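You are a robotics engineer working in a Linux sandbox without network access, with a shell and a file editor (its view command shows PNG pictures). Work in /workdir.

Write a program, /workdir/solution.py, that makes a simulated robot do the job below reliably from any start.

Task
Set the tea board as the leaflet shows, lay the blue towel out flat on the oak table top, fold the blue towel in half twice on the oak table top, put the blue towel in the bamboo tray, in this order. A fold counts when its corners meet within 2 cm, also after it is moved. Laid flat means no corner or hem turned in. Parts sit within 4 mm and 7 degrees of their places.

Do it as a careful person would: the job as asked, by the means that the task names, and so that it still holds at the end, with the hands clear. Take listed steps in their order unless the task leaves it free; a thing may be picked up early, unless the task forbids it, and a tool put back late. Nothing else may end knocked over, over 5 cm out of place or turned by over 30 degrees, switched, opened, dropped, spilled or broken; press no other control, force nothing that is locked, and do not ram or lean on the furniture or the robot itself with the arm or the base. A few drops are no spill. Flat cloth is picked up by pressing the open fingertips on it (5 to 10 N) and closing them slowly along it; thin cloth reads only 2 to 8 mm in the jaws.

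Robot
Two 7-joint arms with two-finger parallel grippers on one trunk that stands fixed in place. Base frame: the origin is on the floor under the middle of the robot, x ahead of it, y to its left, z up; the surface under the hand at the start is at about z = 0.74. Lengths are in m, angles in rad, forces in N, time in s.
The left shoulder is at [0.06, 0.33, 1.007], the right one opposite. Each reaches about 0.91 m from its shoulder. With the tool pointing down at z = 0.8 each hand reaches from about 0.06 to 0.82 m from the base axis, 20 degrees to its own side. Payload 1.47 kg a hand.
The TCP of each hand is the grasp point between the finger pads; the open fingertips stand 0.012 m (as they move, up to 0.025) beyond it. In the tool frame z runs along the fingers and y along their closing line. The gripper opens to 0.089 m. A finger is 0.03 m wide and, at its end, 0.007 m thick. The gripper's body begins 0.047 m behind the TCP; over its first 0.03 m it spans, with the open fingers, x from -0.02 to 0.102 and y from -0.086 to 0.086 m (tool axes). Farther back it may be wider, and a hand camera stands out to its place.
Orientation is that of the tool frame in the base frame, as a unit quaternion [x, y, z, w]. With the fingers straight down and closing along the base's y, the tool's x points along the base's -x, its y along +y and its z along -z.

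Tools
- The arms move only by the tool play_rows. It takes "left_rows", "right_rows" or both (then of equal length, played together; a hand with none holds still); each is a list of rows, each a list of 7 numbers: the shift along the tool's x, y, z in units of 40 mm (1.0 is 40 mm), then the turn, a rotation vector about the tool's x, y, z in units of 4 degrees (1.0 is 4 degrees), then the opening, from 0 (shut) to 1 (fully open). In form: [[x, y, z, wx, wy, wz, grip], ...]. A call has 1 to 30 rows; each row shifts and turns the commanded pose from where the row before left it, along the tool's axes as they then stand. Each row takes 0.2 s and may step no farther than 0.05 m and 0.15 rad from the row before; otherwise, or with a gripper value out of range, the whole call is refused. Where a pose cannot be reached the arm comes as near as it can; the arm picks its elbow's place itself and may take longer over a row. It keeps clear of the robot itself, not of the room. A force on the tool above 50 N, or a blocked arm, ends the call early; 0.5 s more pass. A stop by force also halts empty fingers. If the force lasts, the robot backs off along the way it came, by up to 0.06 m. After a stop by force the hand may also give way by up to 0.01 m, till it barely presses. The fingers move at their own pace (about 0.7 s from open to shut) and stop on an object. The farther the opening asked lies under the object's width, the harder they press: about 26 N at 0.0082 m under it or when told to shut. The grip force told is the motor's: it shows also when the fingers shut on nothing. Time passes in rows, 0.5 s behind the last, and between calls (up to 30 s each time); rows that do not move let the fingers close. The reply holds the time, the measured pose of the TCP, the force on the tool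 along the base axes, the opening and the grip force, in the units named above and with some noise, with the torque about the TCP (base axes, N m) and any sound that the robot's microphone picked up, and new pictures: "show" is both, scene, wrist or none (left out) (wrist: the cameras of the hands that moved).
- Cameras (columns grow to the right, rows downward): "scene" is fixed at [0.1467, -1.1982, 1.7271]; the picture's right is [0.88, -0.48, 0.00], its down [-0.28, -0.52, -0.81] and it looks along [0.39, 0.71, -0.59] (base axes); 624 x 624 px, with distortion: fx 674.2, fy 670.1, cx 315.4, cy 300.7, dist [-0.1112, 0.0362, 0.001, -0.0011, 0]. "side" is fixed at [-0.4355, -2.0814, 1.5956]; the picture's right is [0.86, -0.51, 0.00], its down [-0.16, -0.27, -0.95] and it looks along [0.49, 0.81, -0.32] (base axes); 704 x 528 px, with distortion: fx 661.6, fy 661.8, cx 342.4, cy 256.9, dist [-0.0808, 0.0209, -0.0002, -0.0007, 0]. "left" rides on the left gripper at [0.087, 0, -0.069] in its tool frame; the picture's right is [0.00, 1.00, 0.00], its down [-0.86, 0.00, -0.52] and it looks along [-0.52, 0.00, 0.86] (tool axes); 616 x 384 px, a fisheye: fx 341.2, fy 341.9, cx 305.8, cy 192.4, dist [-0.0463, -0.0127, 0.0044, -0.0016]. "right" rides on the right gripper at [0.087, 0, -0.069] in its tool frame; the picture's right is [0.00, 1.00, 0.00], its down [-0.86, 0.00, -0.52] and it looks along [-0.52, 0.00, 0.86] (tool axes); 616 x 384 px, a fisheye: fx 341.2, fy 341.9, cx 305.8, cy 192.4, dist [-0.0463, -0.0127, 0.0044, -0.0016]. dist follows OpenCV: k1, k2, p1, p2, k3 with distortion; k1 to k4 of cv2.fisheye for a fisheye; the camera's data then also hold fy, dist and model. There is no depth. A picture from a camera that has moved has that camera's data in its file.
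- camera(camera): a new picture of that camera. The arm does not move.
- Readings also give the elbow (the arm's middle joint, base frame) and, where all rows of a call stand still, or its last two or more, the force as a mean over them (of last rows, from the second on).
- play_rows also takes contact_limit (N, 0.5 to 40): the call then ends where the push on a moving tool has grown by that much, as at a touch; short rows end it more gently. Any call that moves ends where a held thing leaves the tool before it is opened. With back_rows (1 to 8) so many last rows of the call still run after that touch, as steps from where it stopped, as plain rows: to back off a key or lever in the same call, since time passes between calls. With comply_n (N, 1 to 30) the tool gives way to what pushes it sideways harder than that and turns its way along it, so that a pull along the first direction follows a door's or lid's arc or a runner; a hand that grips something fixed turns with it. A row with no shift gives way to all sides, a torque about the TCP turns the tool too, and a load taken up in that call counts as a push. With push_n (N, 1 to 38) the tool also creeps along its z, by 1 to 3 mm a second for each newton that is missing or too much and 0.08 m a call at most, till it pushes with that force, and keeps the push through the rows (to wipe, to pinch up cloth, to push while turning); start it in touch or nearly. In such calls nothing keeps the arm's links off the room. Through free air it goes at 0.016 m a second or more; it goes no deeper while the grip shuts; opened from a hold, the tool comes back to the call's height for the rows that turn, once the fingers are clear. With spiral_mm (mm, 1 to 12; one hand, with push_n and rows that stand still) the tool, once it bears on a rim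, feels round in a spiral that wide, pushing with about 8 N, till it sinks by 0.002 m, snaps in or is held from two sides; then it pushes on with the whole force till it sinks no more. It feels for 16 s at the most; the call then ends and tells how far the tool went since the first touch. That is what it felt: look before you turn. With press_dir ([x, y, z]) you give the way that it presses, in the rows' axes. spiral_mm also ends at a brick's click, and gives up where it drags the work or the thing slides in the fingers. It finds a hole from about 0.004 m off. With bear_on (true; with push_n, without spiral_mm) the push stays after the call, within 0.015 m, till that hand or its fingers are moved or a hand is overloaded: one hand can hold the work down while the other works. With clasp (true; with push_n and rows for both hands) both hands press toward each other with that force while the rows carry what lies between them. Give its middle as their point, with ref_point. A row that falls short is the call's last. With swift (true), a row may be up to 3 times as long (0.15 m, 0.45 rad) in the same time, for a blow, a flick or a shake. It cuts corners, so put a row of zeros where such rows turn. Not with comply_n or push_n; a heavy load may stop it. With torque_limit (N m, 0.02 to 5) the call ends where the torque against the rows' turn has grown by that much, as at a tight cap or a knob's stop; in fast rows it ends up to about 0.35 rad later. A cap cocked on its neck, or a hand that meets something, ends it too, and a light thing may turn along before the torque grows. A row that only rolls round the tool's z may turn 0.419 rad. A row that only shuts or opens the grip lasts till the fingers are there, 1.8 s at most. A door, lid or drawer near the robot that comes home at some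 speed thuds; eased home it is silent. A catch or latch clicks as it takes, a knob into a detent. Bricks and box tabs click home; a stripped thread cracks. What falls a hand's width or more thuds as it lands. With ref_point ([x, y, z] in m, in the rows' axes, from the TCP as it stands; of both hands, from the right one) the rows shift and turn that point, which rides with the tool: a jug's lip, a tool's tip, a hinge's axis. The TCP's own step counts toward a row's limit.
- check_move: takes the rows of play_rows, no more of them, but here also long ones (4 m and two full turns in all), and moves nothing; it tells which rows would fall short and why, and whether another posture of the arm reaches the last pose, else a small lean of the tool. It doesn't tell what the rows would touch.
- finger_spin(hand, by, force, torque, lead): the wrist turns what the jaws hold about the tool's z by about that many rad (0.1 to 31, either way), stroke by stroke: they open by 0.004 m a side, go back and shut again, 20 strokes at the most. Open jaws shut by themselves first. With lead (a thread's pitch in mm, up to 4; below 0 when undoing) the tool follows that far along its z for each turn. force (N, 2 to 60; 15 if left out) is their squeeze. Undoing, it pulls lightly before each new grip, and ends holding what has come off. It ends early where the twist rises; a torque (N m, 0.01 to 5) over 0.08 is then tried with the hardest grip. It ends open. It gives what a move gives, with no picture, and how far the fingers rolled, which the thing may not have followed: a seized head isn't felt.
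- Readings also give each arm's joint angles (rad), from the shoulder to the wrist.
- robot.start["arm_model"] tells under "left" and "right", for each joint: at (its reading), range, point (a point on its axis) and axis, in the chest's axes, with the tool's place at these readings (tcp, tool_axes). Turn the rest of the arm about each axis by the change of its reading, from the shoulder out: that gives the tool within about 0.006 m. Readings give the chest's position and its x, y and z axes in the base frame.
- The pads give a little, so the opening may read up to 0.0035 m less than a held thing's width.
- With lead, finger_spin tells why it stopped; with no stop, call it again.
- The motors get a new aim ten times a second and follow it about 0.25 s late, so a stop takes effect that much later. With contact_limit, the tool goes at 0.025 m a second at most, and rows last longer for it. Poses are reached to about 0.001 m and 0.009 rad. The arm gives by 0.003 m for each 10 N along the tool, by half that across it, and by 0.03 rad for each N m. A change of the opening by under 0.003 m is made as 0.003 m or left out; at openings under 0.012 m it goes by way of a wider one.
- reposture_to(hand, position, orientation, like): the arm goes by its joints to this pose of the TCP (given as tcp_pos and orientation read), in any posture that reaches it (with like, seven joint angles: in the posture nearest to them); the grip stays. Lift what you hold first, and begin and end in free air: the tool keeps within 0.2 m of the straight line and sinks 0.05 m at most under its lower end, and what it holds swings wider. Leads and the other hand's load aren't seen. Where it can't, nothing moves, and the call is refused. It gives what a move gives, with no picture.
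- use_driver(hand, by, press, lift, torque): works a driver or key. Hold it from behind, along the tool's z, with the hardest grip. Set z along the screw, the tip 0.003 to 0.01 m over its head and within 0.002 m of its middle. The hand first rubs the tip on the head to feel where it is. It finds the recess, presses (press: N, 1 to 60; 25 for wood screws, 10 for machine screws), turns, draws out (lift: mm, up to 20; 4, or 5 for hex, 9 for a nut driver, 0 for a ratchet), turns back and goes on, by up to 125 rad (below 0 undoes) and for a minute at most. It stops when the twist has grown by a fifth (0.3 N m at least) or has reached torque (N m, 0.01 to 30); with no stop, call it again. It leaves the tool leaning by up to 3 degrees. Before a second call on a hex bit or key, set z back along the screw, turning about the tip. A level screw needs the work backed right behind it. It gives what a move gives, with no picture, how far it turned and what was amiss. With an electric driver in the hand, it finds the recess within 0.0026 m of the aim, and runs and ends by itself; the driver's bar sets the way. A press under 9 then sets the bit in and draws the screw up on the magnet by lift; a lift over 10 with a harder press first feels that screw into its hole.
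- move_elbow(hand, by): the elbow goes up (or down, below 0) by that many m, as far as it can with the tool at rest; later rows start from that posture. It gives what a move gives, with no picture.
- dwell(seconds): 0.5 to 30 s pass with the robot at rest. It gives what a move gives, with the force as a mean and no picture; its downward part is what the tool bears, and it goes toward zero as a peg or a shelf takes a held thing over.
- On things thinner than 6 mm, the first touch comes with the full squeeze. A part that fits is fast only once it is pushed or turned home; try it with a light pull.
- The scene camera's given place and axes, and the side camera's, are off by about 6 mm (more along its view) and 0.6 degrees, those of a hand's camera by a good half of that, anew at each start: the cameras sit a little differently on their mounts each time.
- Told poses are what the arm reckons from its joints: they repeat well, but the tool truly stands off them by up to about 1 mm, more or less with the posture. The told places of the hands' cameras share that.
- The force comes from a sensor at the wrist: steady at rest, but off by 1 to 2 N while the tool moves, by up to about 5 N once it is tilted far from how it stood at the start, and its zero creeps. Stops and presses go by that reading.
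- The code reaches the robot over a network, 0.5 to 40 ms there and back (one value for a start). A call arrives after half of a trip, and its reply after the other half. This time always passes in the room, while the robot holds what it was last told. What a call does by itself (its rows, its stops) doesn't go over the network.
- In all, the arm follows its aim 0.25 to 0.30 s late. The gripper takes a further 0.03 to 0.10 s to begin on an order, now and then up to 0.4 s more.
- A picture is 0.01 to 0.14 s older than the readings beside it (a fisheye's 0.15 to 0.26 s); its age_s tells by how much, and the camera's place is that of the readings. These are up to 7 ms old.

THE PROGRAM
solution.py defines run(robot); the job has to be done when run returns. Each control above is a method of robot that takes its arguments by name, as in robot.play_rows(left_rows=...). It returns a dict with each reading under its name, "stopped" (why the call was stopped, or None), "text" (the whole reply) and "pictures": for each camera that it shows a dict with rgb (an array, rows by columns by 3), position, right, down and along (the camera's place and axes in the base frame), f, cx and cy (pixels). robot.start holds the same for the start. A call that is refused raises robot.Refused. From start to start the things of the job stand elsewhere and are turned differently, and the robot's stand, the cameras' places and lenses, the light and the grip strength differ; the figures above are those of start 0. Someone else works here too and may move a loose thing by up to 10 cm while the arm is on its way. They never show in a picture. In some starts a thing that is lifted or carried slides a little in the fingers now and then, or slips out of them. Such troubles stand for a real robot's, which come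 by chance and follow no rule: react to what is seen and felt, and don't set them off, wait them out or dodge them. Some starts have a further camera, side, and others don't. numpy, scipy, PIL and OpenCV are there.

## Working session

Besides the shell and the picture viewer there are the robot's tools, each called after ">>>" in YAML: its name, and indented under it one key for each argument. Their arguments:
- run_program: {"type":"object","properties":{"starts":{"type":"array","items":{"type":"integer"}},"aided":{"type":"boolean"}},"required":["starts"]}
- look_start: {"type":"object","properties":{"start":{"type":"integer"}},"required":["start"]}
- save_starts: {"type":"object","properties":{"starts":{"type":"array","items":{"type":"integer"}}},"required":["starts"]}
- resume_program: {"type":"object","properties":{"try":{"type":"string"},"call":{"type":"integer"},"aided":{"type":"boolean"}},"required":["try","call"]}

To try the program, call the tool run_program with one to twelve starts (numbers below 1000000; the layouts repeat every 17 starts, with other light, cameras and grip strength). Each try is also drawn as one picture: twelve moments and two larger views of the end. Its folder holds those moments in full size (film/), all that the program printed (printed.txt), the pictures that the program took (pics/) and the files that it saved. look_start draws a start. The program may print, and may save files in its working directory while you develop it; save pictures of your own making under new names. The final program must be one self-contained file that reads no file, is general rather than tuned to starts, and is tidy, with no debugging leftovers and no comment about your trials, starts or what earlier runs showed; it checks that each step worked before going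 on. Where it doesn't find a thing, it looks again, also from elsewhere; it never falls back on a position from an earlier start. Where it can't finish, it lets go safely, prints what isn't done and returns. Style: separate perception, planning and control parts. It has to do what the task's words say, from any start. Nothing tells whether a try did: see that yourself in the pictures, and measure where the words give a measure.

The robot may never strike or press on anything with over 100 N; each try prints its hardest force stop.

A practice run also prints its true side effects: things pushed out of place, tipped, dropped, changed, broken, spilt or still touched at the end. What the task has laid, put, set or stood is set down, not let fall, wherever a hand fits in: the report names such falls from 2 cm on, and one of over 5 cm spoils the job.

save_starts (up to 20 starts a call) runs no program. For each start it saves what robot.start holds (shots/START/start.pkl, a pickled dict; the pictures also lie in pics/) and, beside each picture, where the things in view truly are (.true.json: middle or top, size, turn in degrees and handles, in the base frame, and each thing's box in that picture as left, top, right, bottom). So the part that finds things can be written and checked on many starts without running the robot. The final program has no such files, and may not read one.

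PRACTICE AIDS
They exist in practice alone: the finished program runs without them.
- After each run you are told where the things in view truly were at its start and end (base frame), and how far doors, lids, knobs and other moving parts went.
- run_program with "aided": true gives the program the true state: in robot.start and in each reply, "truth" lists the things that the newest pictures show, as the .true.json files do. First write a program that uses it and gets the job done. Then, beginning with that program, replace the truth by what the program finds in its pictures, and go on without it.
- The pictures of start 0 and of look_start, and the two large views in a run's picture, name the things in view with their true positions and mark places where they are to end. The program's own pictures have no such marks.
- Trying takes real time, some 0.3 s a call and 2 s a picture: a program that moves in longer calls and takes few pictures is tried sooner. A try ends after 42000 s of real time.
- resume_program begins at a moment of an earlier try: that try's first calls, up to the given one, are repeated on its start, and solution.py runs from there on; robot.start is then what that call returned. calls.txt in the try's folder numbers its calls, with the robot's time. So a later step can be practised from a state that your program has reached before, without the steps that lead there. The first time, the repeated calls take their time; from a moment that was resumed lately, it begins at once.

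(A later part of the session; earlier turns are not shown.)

```bash
cd /workdir; cat parts/00_head.py parts/10_geometry.py parts/20_view.py parts/26_cloth_sight.py
```

```text
"""Set the tea board, then spread the towel, fold it twice and put it in the tray.

The file has four parts: geometry, perception (pictures -> places), planning
(places -> poses) and control (poses -> motion), followed by the job itself.
Lengths are in metres, angles in radians, places in the robot's base frame.
"""
import itertools
import math
from dataclasses import dataclass, field, replace

import cv2
import numpy as np
from scipy import ndimage, optimize
from scipy.spatial.transform import Rotation


# ---------------------------------------------------------------- geometry

TOOL_DOWN = np.diag([-1.0, 1.0, -1.0])
CAMERA_IN_TOOL = np.array([0.087, 0.0, -0.069])
CAMERA_TILT = 0.543                 # between the hand camera's axis and the fingers
CAMERA_AXES = np.array([[0.0, 1.0, 0.0], [-math.cos(CAMERA_TILT), 0.0, -math.sin(CAMERA_TILT)],
                        [-math.sin(CAMERA_TILT), 0.0, math.cos(CAMERA_TILT)]])      # right, down, along
MAX_OPENING = 0.089
SHOULDER = {"left": np.array([0.06, 0.33, 1.007]), "right": np.array([0.06, -0.33, 1.007])}
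OTHER = {"left": "right", "right": "left"}
UP = np.array([0.0, 0.0, 1.0])


def norm(v):
    return float(np.linalg.norm(v))


def unit(v):
    return np.asarray(v, float) / max(norm(v), 1e-9)


def heading(angle):
    return np.array([math.cos(angle), math.sin(angle)])


def angle_of(v):
    return math.atan2(v[1], v[0])


def left_of(v):
    return np.array([-v[1], v[0]])


def wrap(angle, period=2 * math.pi):
    return (angle + period / 2) % period - period / 2


def turned(points, angle):
    c, s = math.cos(angle), math.sin(angle)
    return np.asarray(points, float) @ np.array([[c, s], [-s, c]])


def at(xy, z):
    """Points of the plane, lifted to the height z."""
    xy = np.asarray(xy, float)[..., :2]
    return np.concatenate([xy, np.broadcast_to(z, xy.shape[:-1])[..., None]], -1)


@dataclass
class Pose:
    """A tool pose. With no lean the fingers point down; yaw is not wrapped.

    At yaw 0 the jaws close along y and the camera is on the robot's side.
    lean is the way that the fingers swing out, its length the angle.
    """
    p: np.ndarray
    yaw: float
    lean: np.ndarray = field(default_factory=lambda: np.zeros(2))

    @property
    def axes(self):
        swing = Rotation.from_rotvec([self.lean[1], -self.lean[0], 0.0])
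        return (swing * Rotation.from_euler("z", self.yaw)).as_matrix() @ TOOL_DOWN

    @staticmethod
    def from_axes(p, axes, yaw_near):
        lean = unit(axes[:2, 2]) * math.acos(np.clip(-axes[2, 2], -1, 1))
        twist = Pose(p, 0.0, lean).axes.T @ axes
        yaw = -math.atan2(twist[1, 0], twist[0, 0])
        return Pose(np.array(p, float), yaw_near + wrap(yaw - yaw_near), lean)

    def toward(self, other, t):
        return Pose(self.p + t * (other.p - self.p), self.yaw + t * (other.yaw - self.yaw),
                    self.lean + t * (other.lean - self.lean))

    def at_height(self, z):
        return replace(self, p=at(self.p, z))

    def shifted(self, by):
        return replace(self, p=self.p + by)


def finger_reach(opening):
    """How far the fingertips stand beyond the TCP; they swing out as they close."""
    return float(np.interp(opening, [0.0, 0.03, 0.05, 0.07, MAX_OPENING], [0.025, 0.0248, 0.0228, 0.0185, 0.012]))


# ---------------------------------------------------------------- perception: pictures

class View:
    """One picture of a hand camera, with its lens model and colours relative to the oak."""

    def __init__(self, picture, pose, opening, mount):
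        self.told_axes, self.told_place = CAMERA_AXES @ pose.axes.T, pose.p + pose.axes @ CAMERA_IN_TOOL
        self.focal = np.array([picture["f"], picture.get("fy", picture["f"])])
        self.middle = np.array([picture["cx"], picture["cy"]])
        self.lens = np.array(picture["dist"], float)
        self.remount(mount)
        self.rgb = np.asarray(picture["rgb"], np.float32)
        self.clear = self._clear_of_fingers(opening)
        logs = np.log(cv2.GaussianBlur(self.rgb, (0, 0), 0.6) + 6)
        tones = np.dstack([logs[..., 1], logs[..., 0] - logs[..., 1], logs[..., 1] - logs[..., 2]])
        self.tones = (tones - self._oak_tone(tones)).astype(np.float32)

    def remount(self, mount):
        """Corrects the told place by a shift and a turn along the camera's own axes."""
        self.place = self.told_place + mount[:3] @ self.told_axes
        self.axes = Rotation.from_rotvec(mount[3:]).as_matrix() @ self.told_axes

    def project(self, points):
        return self._through_lens((np.asarray(points, float) - self.place) @ self.axes.T)

    def sample(self, points, image=None):
        """The tones (lightness, red over green, green over blue) at points, and which are in view."""
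        pixels = self.project(points).astype(np.float32)
        shape = pixels.shape[:-1]
        grid = pixels.reshape(-1, shape[-1] if shape else 1, 2)
        image = self.tones if image is None else image
        values = cv2.remap(image, grid, None, cv2.INTER_LINEAR, borderMode=cv2.BORDER_REPLICATE)
        seen = cv2.remap(self.clear, grid, None, cv2.INTER_NEAREST)
        return values.reshape(shape + image.shape[2:]), seen.reshape(shape) > 0

    def slide_to(self, points, z):
        """Moves points along their lines of sight to the height z."""
        rays = np.asarray(points, float) - self.place
        return self.place + rays * ((z - self.place[2]) / rays[..., 2])[..., None]

    def _through_lens(self, q):
        r = np.maximum(np.hypot(q[..., 0], q[..., 1]), 1e-9)
        angle = np.minimum(np.arctan2(r, q[..., 2]), 1.4)
        bent = angle * np.polyval([*self.lens[3::-1], 1.0], angle * angle)
        return q[..., :2] * (bent / r)[..., None] * self.focal + self.middle

    def _clear_of_fingers(self, opening):
        height, width = self.rgb.shape[:2]
        clear = np.zeros((height, width), np.uint8)
        clear[2:-2, 2:-2] = 1
        rows, columns = np.mgrid[:height, :width]
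        clear[np.hypot(columns - self.middle[0], rows - self.middle[1]) > 335] = 0
        tip = finger_reach(opening)
        for side in (-1, 1):
            for thick, low, high in ((0.009, tip + 0.002, tip - 0.03), (0.013, tip - 0.012, tip - 0.04),
                                     (0.03, tip - 0.032, tip - 0.07)):
                corners = np.array(list(itertools.product(
                    (-0.017, 0.018), side * (opening / 2 + np.array([-0.002, thick])), (low, high))))
                pixels = self._through_lens((corners - CAMERA_IN_TOOL) @ CAMERA_AXES.T)
                cv2.fillConvexPoly(clear, cv2.convexHull(np.round(pixels).astype(np.int32)), 0)
        return clear

    def _oak_tone(self, tones):
        """The commonest strongly yellow-brown tone of the picture."""
        usable = tones[self.clear > 0][::7]
        warm = usable[(usable[:, 1] + usable[:, 2] > 0.3) & (usable[:, 2] > 0.5 * usable[:, 1])
                      & (usable[:, 1] > 0)]
        warm = warm if len(warm) > 100 else usable
        warm = warm[warm[:, 0] >= np.percentile(warm[:, 0], 30)]
        return np.median(warm[warm[:, 2] >= np.percentile(warm[:, 2], 30)], axis=0)



# ---------------------------------------------------------------- perception: the towel

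SIDE = 0.295
CHECK = SIDE / 6            # from one stripe to the next


@dataclass
class Corner:
    """Where two straight stretches of the outline meet; sides are their ways from there."""
    index: int
    point: np.ndarray
    sides: np.ndarray
    missing: float          # how far the cloth stays short of the point
    chance: float           # that it is one of the towel's own four


@dataclass
class Frame:
    """The four straight edges of a spread or folded towel. Corners go counterclockwise; gaps tell
    how far the cloth stays short of each, and ragged how far the outline strays from the edges."""
    corners: np.ndarray
    gaps: np.ndarray
    ragged: float

    @property
    def sides(self):
        return np.linalg.norm(np.roll(self.corners, -1, 0) - self.corners, axis=1)

    def facing(self, way):
        """The edge that faces a way best; an edge has the number of its first corner."""
        edges = np.roll(self.corners, -1, 0) - self.corners
        return int(np.argmax(edges @ left_of(heading(way)) / self.sides))

    def between(self, edge, share):
        """The ends of a line from an edge to the opposite one, at a share of that edge's length."""
        a, b, c, d = np.roll(self.corners, -edge, 0)
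        return a + share * (b - a), d + share * (c - d)


class Cloth:
    """The towel as one picture shows it, mapped onto the plane of the table."""

    STEP = 0.0015
    PACE = 0.002            # between the points of the outline

    def __init__(self, view, z, near):
        self.low = np.asarray(near[:2]) - 0.36
        self.grid = plane_grid(self.low, self.low + 0.72, self.STEP)
        self.tones, self.seen = view.sample(at(self.grid, z + 0.002))
        blue = ndimage.binary_opening(self.seen & (self.tones[..., 2] < -0.6), np.ones((2, 2)))
        pale = self.seen & (self.tones[..., 2] < -0.25) & (ndimage.distance_transform_edt(~blue) * self.STEP < 0.012)
        self.mask = ndimage.binary_fill_holes(biggest_patch(ndimage.binary_opening(pale, np.ones((3, 3)))))
        self.area = self.mask.sum() * self.STEP ** 2
        self.found = self.area > 0.003
        self.whole = self.found and bool(self.seen[ndimage.binary_dilation(self.mask, np.ones((5, 5)))].all())
        self.middle = self.grid[self.mask].mean(0) if self.found else np.asarray(near[:2])
        if self.found:
            self.red = self.tones[..., 0] + self.tones[..., 1]
            inside = ndimage.distance_transform_edt(self.mask) * self.STEP > 0.0095
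            self.slopes = [ndimage.gaussian_filter(self.red, 1.0, order=order) * inside for order in ((1, 0), (0, 1))]
            self.outline = self._outline()
            self.along = self._chords(-7, 7)
            self.inward = turned(self.along, math.pi / 2)
            self.hem, self.level = self._look_inward()
            self.corners = self._corners()
            self.frame = self._frame()

    def at(self, image, points):
        cells = (np.asarray(points) - self.low) / self.STEP
        return ndimage.map_coordinates(image, np.moveaxis(cells, -1, 0), order=1, mode="nearest")

    def stretch(self, first, last):
        """The indices of the outline from first to last, counterclockwise."""
        return np.arange(first, first + (last - first) % len(self.outline) + 1) % len(self.outline)

    def bends(self, reach):
        """How far the outline turns to the left at each point, judged over reach points to either side."""
        before, after = self._chords(-reach, 0), self._chords(0, reach)
        return wrap(np.arctan2(after[:, 1], after[:, 0]) - np.arctan2(before[:, 1], before[:, 0]))

    def _chords(self, first, last):
        chords = np.roll(self.outline, -last, 0) - np.roll(self.outline, -first, 0)
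        return chords / np.maximum(np.linalg.norm(chords, axis=1, keepdims=True), 1e-9)

    def _outline(self):
        """Evenly spaced points round the cloth, counterclockwise."""
        line = max(cv2.findContours(self.mask.astype(np.uint8), cv2.RETR_EXTERNAL, cv2.CHAIN_APPROX_NONE)[0], key=len)
        line = ndimage.gaussian_filter1d(self.low + line[:, 0, ::-1] * self.STEP, 1.0, axis=0, mode="wrap")
        line = np.vstack([line, line[:1]])
        run = np.append(0, np.cumsum(np.linalg.norm(np.diff(line, axis=0), axis=1)))
        marks = np.arange(0, run[-1], self.PACE)
        return np.stack([np.interp(marks, run, line[:, k]) for k in (0, 1)], -1)

    def _look_inward(self):
        """How much each point of the outline looks like a hem, and how level the cloth lies there.

        The stripes meet a hem squarely and keep a check's width from it; at a fold they don't.
        Level cloth is of a deeper blue than sloping cloth.
        """
        points = self.outline[:, None] + np.linspace(0.011, 0.034, 9)[:, None] * self.inward[:, None]
        across = sum(self.at(slope, points) * self.inward[:, k:k + 1] for k, slope in enumerate(self.slopes))
        crossings = ndimage.uniform_filter1d((across ** 2).mean(1), 21, mode="wrap")
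        depth = ndimage.minimum_filter(ndimage.uniform_filter(self.tones[..., 1] + self.tones[..., 2], 3), 5)
        deepest = np.percentile(depth[self.mask], 10)
        level = np.clip(1 - (self.at(depth, points) - deepest) / 0.35, 0, 1).mean(1)
        return 1 / (1 + (crossings / 0.002) ** 2), ndimage.uniform_filter1d(level, 15, mode="wrap")

    def _corners(self):
        bends, count, corners = self.bends(16), len(self.outline), []
        for i in np.flatnonzero((bends == ndimage.maximum_filter1d(bends, 25, mode="wrap")) & (bends > 0.95)):
            arms = [self.outline[(i + sign * np.arange(6, 23)) % count] for sign in (1, -1)]
            sides = np.array([unit(arm[-5:].mean(0) - arm[:5].mean(0)) for arm in arms])
            angle = math.atan2(sides[1] @ left_of(sides[0]), sides[0] @ sides[1])
            if 0.4 < angle < 2.2:
                first, second = arms[0].mean(0), arms[1].mean(0)
                point = first + sides[0] * np.linalg.solve(sides.T, second - first)[0]
                missing = np.linalg.norm(self.outline - point, axis=1).min()
                corners.append(Corner(int(i), point, sides, missing, self._chance(point, sides, angle, missing)))
        return corners

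    def _chance(self, point, sides, angle, missing):
        """The towel's own corners are square and sharp, stick far out, and are plain blue up to
        the first stripe."""
        patch = point + plane_grid((0, 0), (0.057, 0.057), 0.002) @ sides
        red = self.at(self.red, patch)
        stripe = max(line[21:28].max() - line[6:17].max() for line in (red[:, 5:17].mean(1), red[5:17].mean(0)))
        pattern = np.hypot(*(self.at(slope, patch[5:16, 5:16]) for slope in self.slopes)).mean()
        out = norm(point - self.middle) / np.linalg.norm(self.outline - self.middle, axis=1).max()
        odds = (2.3 * stripe - 1.3 * math.log(pattern + 0.005) - 190 * missing - 2.1 * abs(angle - math.pi / 2)
                + 3.9 * out - 6.8)
        return 1 / (1 + math.exp(-odds))

    def _frame(self):
        """None, unless the cloth is roughly a rectangle."""
        box = cv2.boxPoints(cv2.minAreaRect((self.outline * 1000).astype(np.float32))).astype(float) / 1000
        box = box if (box[2] - box[1]) @ left_of(box[1] - box[0]) > 0 else box[::-1]
        if self.area < 0.8 * norm(box[1] - box[0]) * norm(box[2] - box[1]):
            return None
        normals, offsets = [], []
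        for a, b in zip(box, np.roll(box, -1, 0)):
            inward = left_of(unit(b - a))
            on_edge = (abs((self.outline - (a + b) / 2) @ unit(b - a)) < 0.38 * norm(b - a)) & (self.inward @ inward > 0.6)
            if on_edge.sum() < 10:
                return None
            line = cv2.fitLine(self.outline[on_edge].astype(np.float32), cv2.DIST_L1, 0, 1e-4, 1e-3).ravel().astype(float)
            normals.append(left_of(line[:2]) * np.sign(left_of(line[:2]) @ inward))
            offsets.append(normals[-1] @ line[2:])
        corners = np.array([np.linalg.solve([normals[i - 1], normals[i]], [offsets[i - 1], offsets[i]]) for i in range(4)])
        gaps = np.linalg.norm(self.outline[:, None] - corners, axis=-1).min(0)
        return Frame(corners, gaps, float(abs((self.outline @ np.transpose(normals) - offsets).min(1)).max()))

    def halfway(self, first, last):
        """The middle of the cloth itself between points on opposite hems. It lies at the edge
        of the middle stripe, on the side of the hem that has a stripe of its own."""
        way, middle = unit(last - first), (first + last) / 2
        band = np.linspace(-0.018, 0.018, 19)[:, None] * left_of(way)
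        shifts = np.arange(-0.02, 0.0201, 0.0005)
        teeth = shifts[:, None] + CHECK * np.arange(-1, 2)
        stripes = np.median(self.at(self.red, middle + teeth[..., None, None] * way + band), -1).sum(1)
        stripe = shifts[np.argmax(ndimage.gaussian_filter1d(stripes, 5.0, mode="nearest"))]
        blueness = self.tones[..., 0] - self.tones[..., 2]
        rim = np.arange(0.0, 0.0101, 0.001)[:, None, None] * way
        pale = [np.median(self.at(blueness, end + inward * rim + band), -1).max() for end, inward in ((first, 1), (last, -1))]
        return middle + (stripe + 0.003 * np.sign(pale[1] - pale[0])) * way

    def is_open(self):
        """Whether it lies in one layer, but for creases and curled corners."""
        return bool(self.whole and self.frame and self.area > 0.925 * SIDE ** 2 and self.frame.sides.min() > SIDE - 0.026
                    and self.frame.ragged < 0.017)

    def is_flat(self, leeway=0.0075):
        return (self.is_open() and self.area > 0.97 * SIDE ** 2 and self.frame.sides.min() > SIDE - 1.5 * leeway
                and max(self.frame.ragged, self.frame.gaps.max()) < leeway)

    def misfit(self, length, width):
        """How far it is from a rectangle of that size. A layer that is out of line adds to the size."""
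        if not (self.whole and self.frame):
            return math.inf
        sides = self.frame.sides
        return max(self.frame.ragged / 2, min(abs(sides - np.roll([length, width] * 2, shift)).max() for shift in (0, 1)))

    def moved(self, view, place, radius, z):
        """How far the outline round a place lies from where a closer view shows it."""
        near = np.linalg.norm(self.outline - place, axis=1) < radius
        offsets = np.arange(-0.02, 0.0201, 0.001)
        tones, seen = view.sample(at(self.outline[near, None] + offsets[:, None] * self.inward[near, None], z + 0.002))
        wrong = np.sum(((tones[..., 2] < -0.25) != (offsets > 0)) & seen, 1)[seen.mean(1) > 0.7] * 0.001
        return float(np.percentile(wrong, 65)) if len(wrong) else 0.0
```

```bash
cd /workdir; cat parts/40_plan.py parts/50_control.py parts/60_station.py
```

```text
# ---------------------------------------------------------------- planning: room for the hand

EASY_STRETCH, FULL_STRETCH = 0.6, 0.635


def body_points(thing):
    """Points on a part's outside."""
    kind, rim = thing.kind, spokes(20)
    if kind is POT:
        line = np.vstack([SPOUT_LINE + [0.004, 0.003], (HANDLE_LINE + [0.004, 0.003]) * [-1, 1]])
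        levels = ((0.035, 0.012), (0.043, 0.025), (0.041, 0.042), (0.032, 0.064), (0.015, 0.064))
        extra = [at(line[:, :1] * heading(thing.spout), line[:, 1])]
    elif kind is LID:
        levels, extra = ((0.029, 0.009), (0.018, 0.015), (0.007, 0.032)), []
    else:
        levels = [(kind.radius, kind.height * share) for share in (0.4, 0.7, 1.0)] + [(0.012, kind.height)]
        extra = []
    return thing.foot + np.vstack([at(rim * radius, z) for radius, z in levels] + extra)


def board_points(board):
    local = plane_grid(-BOARD_SIZE / 2, BOARD_SIZE / 2 + 0.001, 0.01295).reshape(-1, 2)
    rings = [board.point(seat + spokes(20) * outer, RING_TOP) for seat, _, outer in RINGS]
    return np.vstack([board.point(local)] + rings)


def hand_boxes(opening):
    """The hand as boxes (low and high corner) in the tool's frame, for its side toward +y."""
    tip, half = finger_reach(opening), opening / 2
    return np.array([[[-0.015, half, tip - 0.014], [0.015, half + 0.007, tip]],
                     [[-0.015, half, tip - 0.036], [0.015, half + 0.011, tip - 0.014]],
                     [[-0.018, half, -0.047], [0.018, half + 0.03, tip - 0.036]],
                     [[-0.02, 0.0, -0.08], [0.04, max(0.06, half + 0.042), -0.047]],
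                     [[0.04, 0.0, -0.12], [0.112, 0.027, -0.047]],
                     [[-0.07, 0.0, -0.26], [0.06, 0.06, -0.08]]])


def hand_room(pose, opening, clutter):
    """The least distance between the hand and any of the points."""
    local = (clutter[np.linalg.norm(clutter[:, :2] - pose.p[:2], axis=1) < 0.22] - pose.p) @ pose.axes
    local[:, 1] = abs(local[:, 1])
    boxes = hand_boxes(opening)
    outside = np.maximum(boxes[:, 0] - local[:, None], local[:, None] - boxes[:, 1])
    gaps = np.linalg.norm(np.maximum(outside, 0), axis=-1) + np.minimum(outside.max(-1), 0)
    return float(gaps.min(initial=0.1))


def yaw_range(hand, place):
    """The yaws that the last joint allows with some to spare, over a place."""
    bearing = angle_of(place[:2] - SHOULDER[hand][:2])
    return (bearing - 6.0, bearing - 0.2) if hand == "right" else (bearing + 0.2, bearing + 6.0)


def allowed_yaw(hand, place, wish):
    return float(np.clip(wish, *yaw_range(hand, place)))


def wrist_allows(hand, pose):
    """Leaning uses up some of the last joint's range."""
    low, high = yaw_range(hand, pose.p)
    return low <= pose.yaw - norm(pose.lean) and pose.yaw + norm(pose.lean) <= high


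def easy_posture(hand, pose):
    """Rough joint angles for a pose, with the elbow up and no joint near its end."""
    bearing, stretch = angle_of(pose.p[:2] - SHOULDER[hand][:2]), arm_stretch(hand, pose)
    mirror = 1 if hand == "right" else -1
    return [mirror * bearing, 3.6 * stretch - 1.5, 0.0, 3.6 - 3.7 * stretch, 0.0, 1.2,
            float(np.clip(mirror * (bearing - pose.yaw) - math.pi, -2.9, 2.9))]


def arm_stretch(hand, pose):
    """How far the wrist is from the shoulder; the arm is straight at about 0.65."""
    along = pose.axes[:, 2]
    flange = pose.p - 0.247 * along - SHOULDER[hand]
    return norm(flange - 0.076 * unit(flange - (flange @ along) * along))


def within_reach(hand, pose):
    """The pose, drawn in toward the shoulder if the arm would be too straight there."""
    for _ in range(3):
        pose = pose.shifted(at(unit(SHOULDER[hand][:2] - pose.p[:2]), 0.0) * max(0.0, arm_stretch(hand, pose) - FULL_STRETCH))
    return pose


def looking_at(target, distance, yaw, tilt=CAMERA_TILT):
    """The pose from which the camera has the target in its middle; with the full tilt, from above."""
    pose = Pose(np.zeros(3), yaw, -heading(yaw) * tilt)
    return replace(pose, p=target - pose.axes @ (distance * CAMERA_AXES[2] + CAMERA_IN_TOOL))


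# ---------------------------------------------------------------- planning: moving a part

def approach_opening(kind):
    return min(MAX_OPENING, kind.grip_width + (0.02 if kind is LID else 0.012))


def holding(kind, foot, yaw):
    return Pose(foot + UP * (kind.grip_height + finger_reach(kind.grip_width)), yaw)


def plan_grip(hand, thing, seat, spout, clutter, yaw_now):
    """The yaws at which to take a part and to set it on its seat."""
    kind, opening = thing.kind, approach_opening(thing.kind)

    def options(foot, yaws):
        low, high = yaw_range(hand, foot)
        return [(yaw, min(0.012, hand_room(holding(kind, foot, yaw), opening, clutter)))
                for yaw in yaws if low <= yaw <= high]

    if kind is POT:
        askew = np.radians([0, -12, 12, -24, 24, -36, 36])
        yaws = (np.arange(-3, 4)[:, None] * math.pi + askew).ravel()
        pairs = [(a, b) for a in options(thing.foot, wrap(thing.spout) + yaws) for b in options(seat, wrap(spout) + yaws)
                 if abs(wrap((b[0] - a[0]) - (spout - thing.spout))) < 0.01]
    else:
        yaws = np.radians(np.arange(-400, 401, 10))
        pairs = itertools.product(options(thing.foot, yaws), options(seat, yaws))

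    def merit(pair):
        (take, room), (put, room_after) = pair
        askew = abs(wrap(take - thing.spout, math.pi)) if kind is POT else 0.0
        return (2000 * min(room, room_after) + 500 * (room + room_after) - 20 * askew
                - abs(put - take) - 0.7 * abs(take - yaw_now))

    (take, _), (put, _) = max(pairs, key=merit)
    return take, put


def plan_carry(start, end, radius, clutter, surface):
    """A way for a part's foot that keeps low, over the table and round things rather than over them,
    but leaves room for the part to slide a little in the fingers."""
    def height(a, b):
        span = b[:2] - a[:2]
        share = np.clip((clutter[:, :2] - a[:2]) @ span / max(span @ span, 1e-9), 0, 1)
        near = np.linalg.norm(clutter[:, :2] - a[:2] - share[:, None] * span, axis=1) < radius
        return max(start[2], clutter[near, 2].max(initial=0.0)) + 0.022

    def cost(way):
        legs = list(zip(way, way[1:]))
        return sum(norm(b[:2] - a[:2]) * (0.001 + height(a, b) - start[2]) for a, b in legs) + 0.0005 * len(legs)

    inland = ndimage.binary_erosion(surface, np.ones((17, 17)))[::5, ::5]
    stops = MAP_GRID[::5, ::5][inland]
    detour = np.linalg.norm(stops - start[:2], axis=1) + np.linalg.norm(stops - end[:2], axis=1)
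    stops = stops[detour < norm(end[:2] - start[:2]) + 0.2]
    way = min([[start, end]] + [[start, at(stop, 0.0), end] for stop in stops], key=cost)
    heights = [height(a, b) for a, b in zip(way, way[1:])]
    heights[-1] = max(heights[-1], end[2])
    points = []
    for a, b, z in zip(way, way[1:], heights):
        points += [at(a, z), at(b, z)]
    return points


def keep_clear(poses, opening, clutter):
    """Raises the level legs of a way until the hand has room all along them."""
    for i, (a, b) in enumerate(zip(poses, poses[1:])):
        if norm((b.p - a.p)[:2]) < 0.01:
            continue
        for _ in range(8):
            if all(hand_room(a.toward(b, t), opening, clutter) > 0.004 for t in np.linspace(0, 1, 16)):
                break
            a, b = a.shifted(0.01 * UP), b.shifted(0.01 * UP)
        poses[i], poses[i + 1] = a, b
    return poses


# ---------------------------------------------------------------- control

class Arms:
    """Turns poses into rows, and keeps the newest readings."""

    ROW_TIME = 0.2
    ROW_TURN = 0.145

    def __init__(self, robot):
        self.robot = robot
        self.reading = robot.start
        self.yaw = {"left": 0.0, "right": 0.0}
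        self.grip = {hand: min(1.0, self.opening(hand) / MAX_OPENING) for hand in self.yaw}

    def pose(self, hand):
        axes = Rotation.from_quat(self.reading[hand + "_orientation"]).as_matrix()
        return Pose.from_axes(self.reading[hand + "_tcp_pos"], axes, self.yaw[hand])

    def opening(self, hand):
        return self.reading[hand + "_opening"]

    def force(self, hand):
        return np.array(self.reading[hand + "_force"])

    def move(self, paths, speed=0.22, openings=None, rest=0, **options):
        """Takes the hands through their waypoints together; True if nothing stopped them."""
        tracks = {hand: [self.pose(hand)] for hand in paths}
        for goals in zip(*paths.values()):
            legs = [(tracks[hand][-1], goal) for hand, goal in zip(paths, goals)]
            count = max(self._rows_needed(a, b, speed) for a, b in legs)
            for hand, (a, b) in zip(paths, legs):
                tracks[hand] += [a.toward(b, (i + 1) / count) for i in range(count)]
        for hand, width in (openings or {}).items():
            self.grip[hand] = float(np.clip(width / MAX_OPENING, 0, 1))
        tracks = {hand: track + track[-1:] * rest for hand, track in tracks.items()}
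        grips = {hand: [self.grip[hand]] * (len(track) - 1) for hand, track in tracks.items()}
        return self.play(tracks, grips, **options)

    def go(self, hand, *waypoints, opening=None, **options):
        openings = None if opening is None else {hand: opening}
        return self.move({hand: waypoints}, openings=openings, **options)

    def jaws(self, openings, rows=1, before=0, after=0, shifts=None, **options):
        """Changes the openings evenly over some rows, while the hands rest or move by their shifts."""
        tracks, grips = {}, {}
        for hand, width in openings.items():
            first, last = self.grip[hand], float(np.clip(width / MAX_OPENING, 0, 1))
            shares = np.clip(np.arange(-before, rows + after + 1) / rows, 0, 1)
            grips[hand] = [float(np.clip(first + share * (last - first), 0, 1)) for share in shares[1:]]
            tracks[hand] = [self.pose(hand).shifted(share * (shifts[hand] if shifts else 0.0)) for share in shares]
            self.grip[hand] = last
        return self.play(tracks, grips, **options)

    def play(self, tracks, grips, **options):
        """Plays tracks of poses. Where an arm falls short, it tries again with its elbow raised."""
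        done, total, setbacks = 0, len(next(iter(grips.values()))), 0
        while done < total:
            end = min(done + 30, total)
            rows = {hand + "_rows": [self._row(a, b, grip) for a, b, grip in
                                     zip(track[done:end], track[done + 1:], grips[hand][done:])]
                    for hand, track in tracks.items()}
            self.reading = self.robot.play_rows(**rows, **options)
            reached = {hand: self._follow(hand, track, done, end) for hand, track in tracks.items()}
            if self.reading["stopped"]:
                return False
            short = [hand for hand in tracks if hand + " hand out of reach" in self.reading["text"]]
            if short:
                setbacks += 1
                if setbacks > 2:
                    return False
                for hand in short:
                    self.raise_elbow(hand, 0.0)
                end = min(min(reached.values()), total - 1)
                if not self._rejoin({hand: track[end] for hand, track in tracks.items()}):
                    return False
            done = end
        return True

    def raise_elbow(self, hand, leeway=0.13):
        """Turning the hand makes the elbow drift sideways and down; this brings it back."""
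        pose = self.pose(hand)
        wrist = pose.p - 0.247 * pose.axes[:, 2] - SHOULDER[hand]
        elbow = np.array(self.reading[hand + "_elbow"]) - SHOULDER[hand]
        if abs(elbow[:2] @ left_of(unit(wrist[:2]))) > leeway:
            self.reading = self.robot.move_elbow(hand=hand, by=0.25)

    def wound_up(self, hand):
        return max(abs(angle) for angle in self.reading[hand + "_joint angles"][0:5:2]) > 2.2

    def reposture(self, hand, pose):
        """Goes to a pose in free air by the joints, into an easy posture."""
        try:
            self.reading = self.robot.reposture_to(
                hand=hand, position=pose.p.tolist(), orientation=Rotation.from_matrix(pose.axes).as_quat().tolist(),
                like=easy_posture(hand, pose))
        except self.robot.Refused:
            return False
        self.yaw[hand] = pose.yaw
        return True

    def _follow(self, hand, track, first, last):
        """The index of the pose that the hand has come to; it also tells the yaw's whole turns."""
        here = self.pose(hand)
        index = min(range(last, first - 1, -1),
                    key=lambda i: norm(track[i].p - here.p) + 0.1 * abs(wrap(track[i].yaw - here.yaw)))
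        self.yaw[hand] = track[index].yaw
        return index

    def _rejoin(self, poses):
        rows = {}
        for hand, goal in poses.items():
            steps = [self.pose(hand).toward(goal, t) for t in np.linspace(0, 1, 5)]
            rows[hand + "_rows"] = [self._row(a, b, self.grip[hand]) for a, b in zip(steps, steps[1:])]
        self.reading = self.robot.play_rows(**rows)
        return not self.reading["stopped"] and "out of reach" not in self.reading["text"]

    def _rows_needed(self, a, b, speed):
        turn = abs(b.yaw - a.yaw) + norm(b.lean - a.lean)
        return max(1, math.ceil(norm(b.p - a.p) / (speed * self.ROW_TIME) - 0.02), math.ceil(turn / self.ROW_TURN))

    @staticmethod
    def _row(a, b, grip):
        shift = a.axes.T @ (b.p - a.p) / 0.04
        turn = Rotation.from_matrix(a.axes.T @ b.axes).as_rotvec() / math.radians(4)
        return [float(v) for v in (*shift, *turn, grip)]


# ---------------------------------------------------------------- the robot at its table

class Unfinished(Exception):
    """A step that could not be done."""


class Station:
    """The arms, their cameras and what is known of the table."""

    TRAVEL = 0.2            # height over the table at which an empty hand is above everything

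    def __init__(self, robot):
        self.robot = robot
        self.arms = Arms(robot)
        self.mounts = {"left": np.zeros(6), "right": np.zeros(6)}
        self.z = 0.74
        self.table = TableMap()

    def view(self, hand):
        picture = self.robot.camera(camera=hand)["pictures"][hand]
        return View(picture, self.arms.pose(hand), self.arms.opening(hand), self.mounts[hand])

    def travel(self, poses, openings=None, rest=0, ceiling=None):
        """Moves empty hands to poses, by way of a height that clears the things on the table."""
        level = self.z + (ceiling or self.TRAVEL)
        for hand in filter(self.arms.wound_up, poses):
            self.unwind(hand)
        for _ in range(2):
            starts = {hand: self.arms.pose(hand) for hand in poses}
            far = any(norm((pose.p - starts[hand].p)[:2]) > 0.02 or abs(pose.yaw - starts[hand].yaw) > 0.2
                      for hand, pose in poses.items())
            stops = [stop for stop in (starts, poses) if far and min(pose.p[2] for pose in stop.values()) < level - 0.005]
            ways = {hand: [stop[hand].at_height(max(level, stop[hand].p[2])) for stop in stops] + [pose]
                    for hand, pose in poses.items()}
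            ways = {hand: [within_reach(hand, pose) for pose in way] for hand, way in ways.items()}
            if self.arms.move(ways, speed=0.24, openings=openings, rest=rest):
                for hand in poses:
                    self.arms.raise_elbow(hand)
                return True
            for hand in poses:
                self.unwind(hand)
        return False

    def unwind(self, hand):
        """Draws an empty hand back into free air and gives its arm an easy posture there."""
        here, home = self.arms.pose(hand), self.home(hand)
        self.arms.go(hand, within_reach(hand, here.at_height(max(here.p[2], self.z + self.TRAVEL))))
        self.arms.go(hand, replace(self.arms.pose(hand), p=(here.p + home.p) / 2).at_height(home.p[2]))
        self.arms.reposture(hand, home)

    def home(self, hand, aside=0.0):
        place = np.array([0.36, SHOULDER[hand][1] + math.copysign(aside, SHOULDER[hand][1]), self.z + 0.3])
        return Pose(place, allowed_yaw(hand, place, self.arms.pose(hand).yaw))

    def look_from(self, hand, pose, opening=None, ceiling=None):
        self.travel({hand: pose}, None if opening is None else {hand: opening}, rest=2, ceiling=ceiling)
        return self.view(hand)
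```

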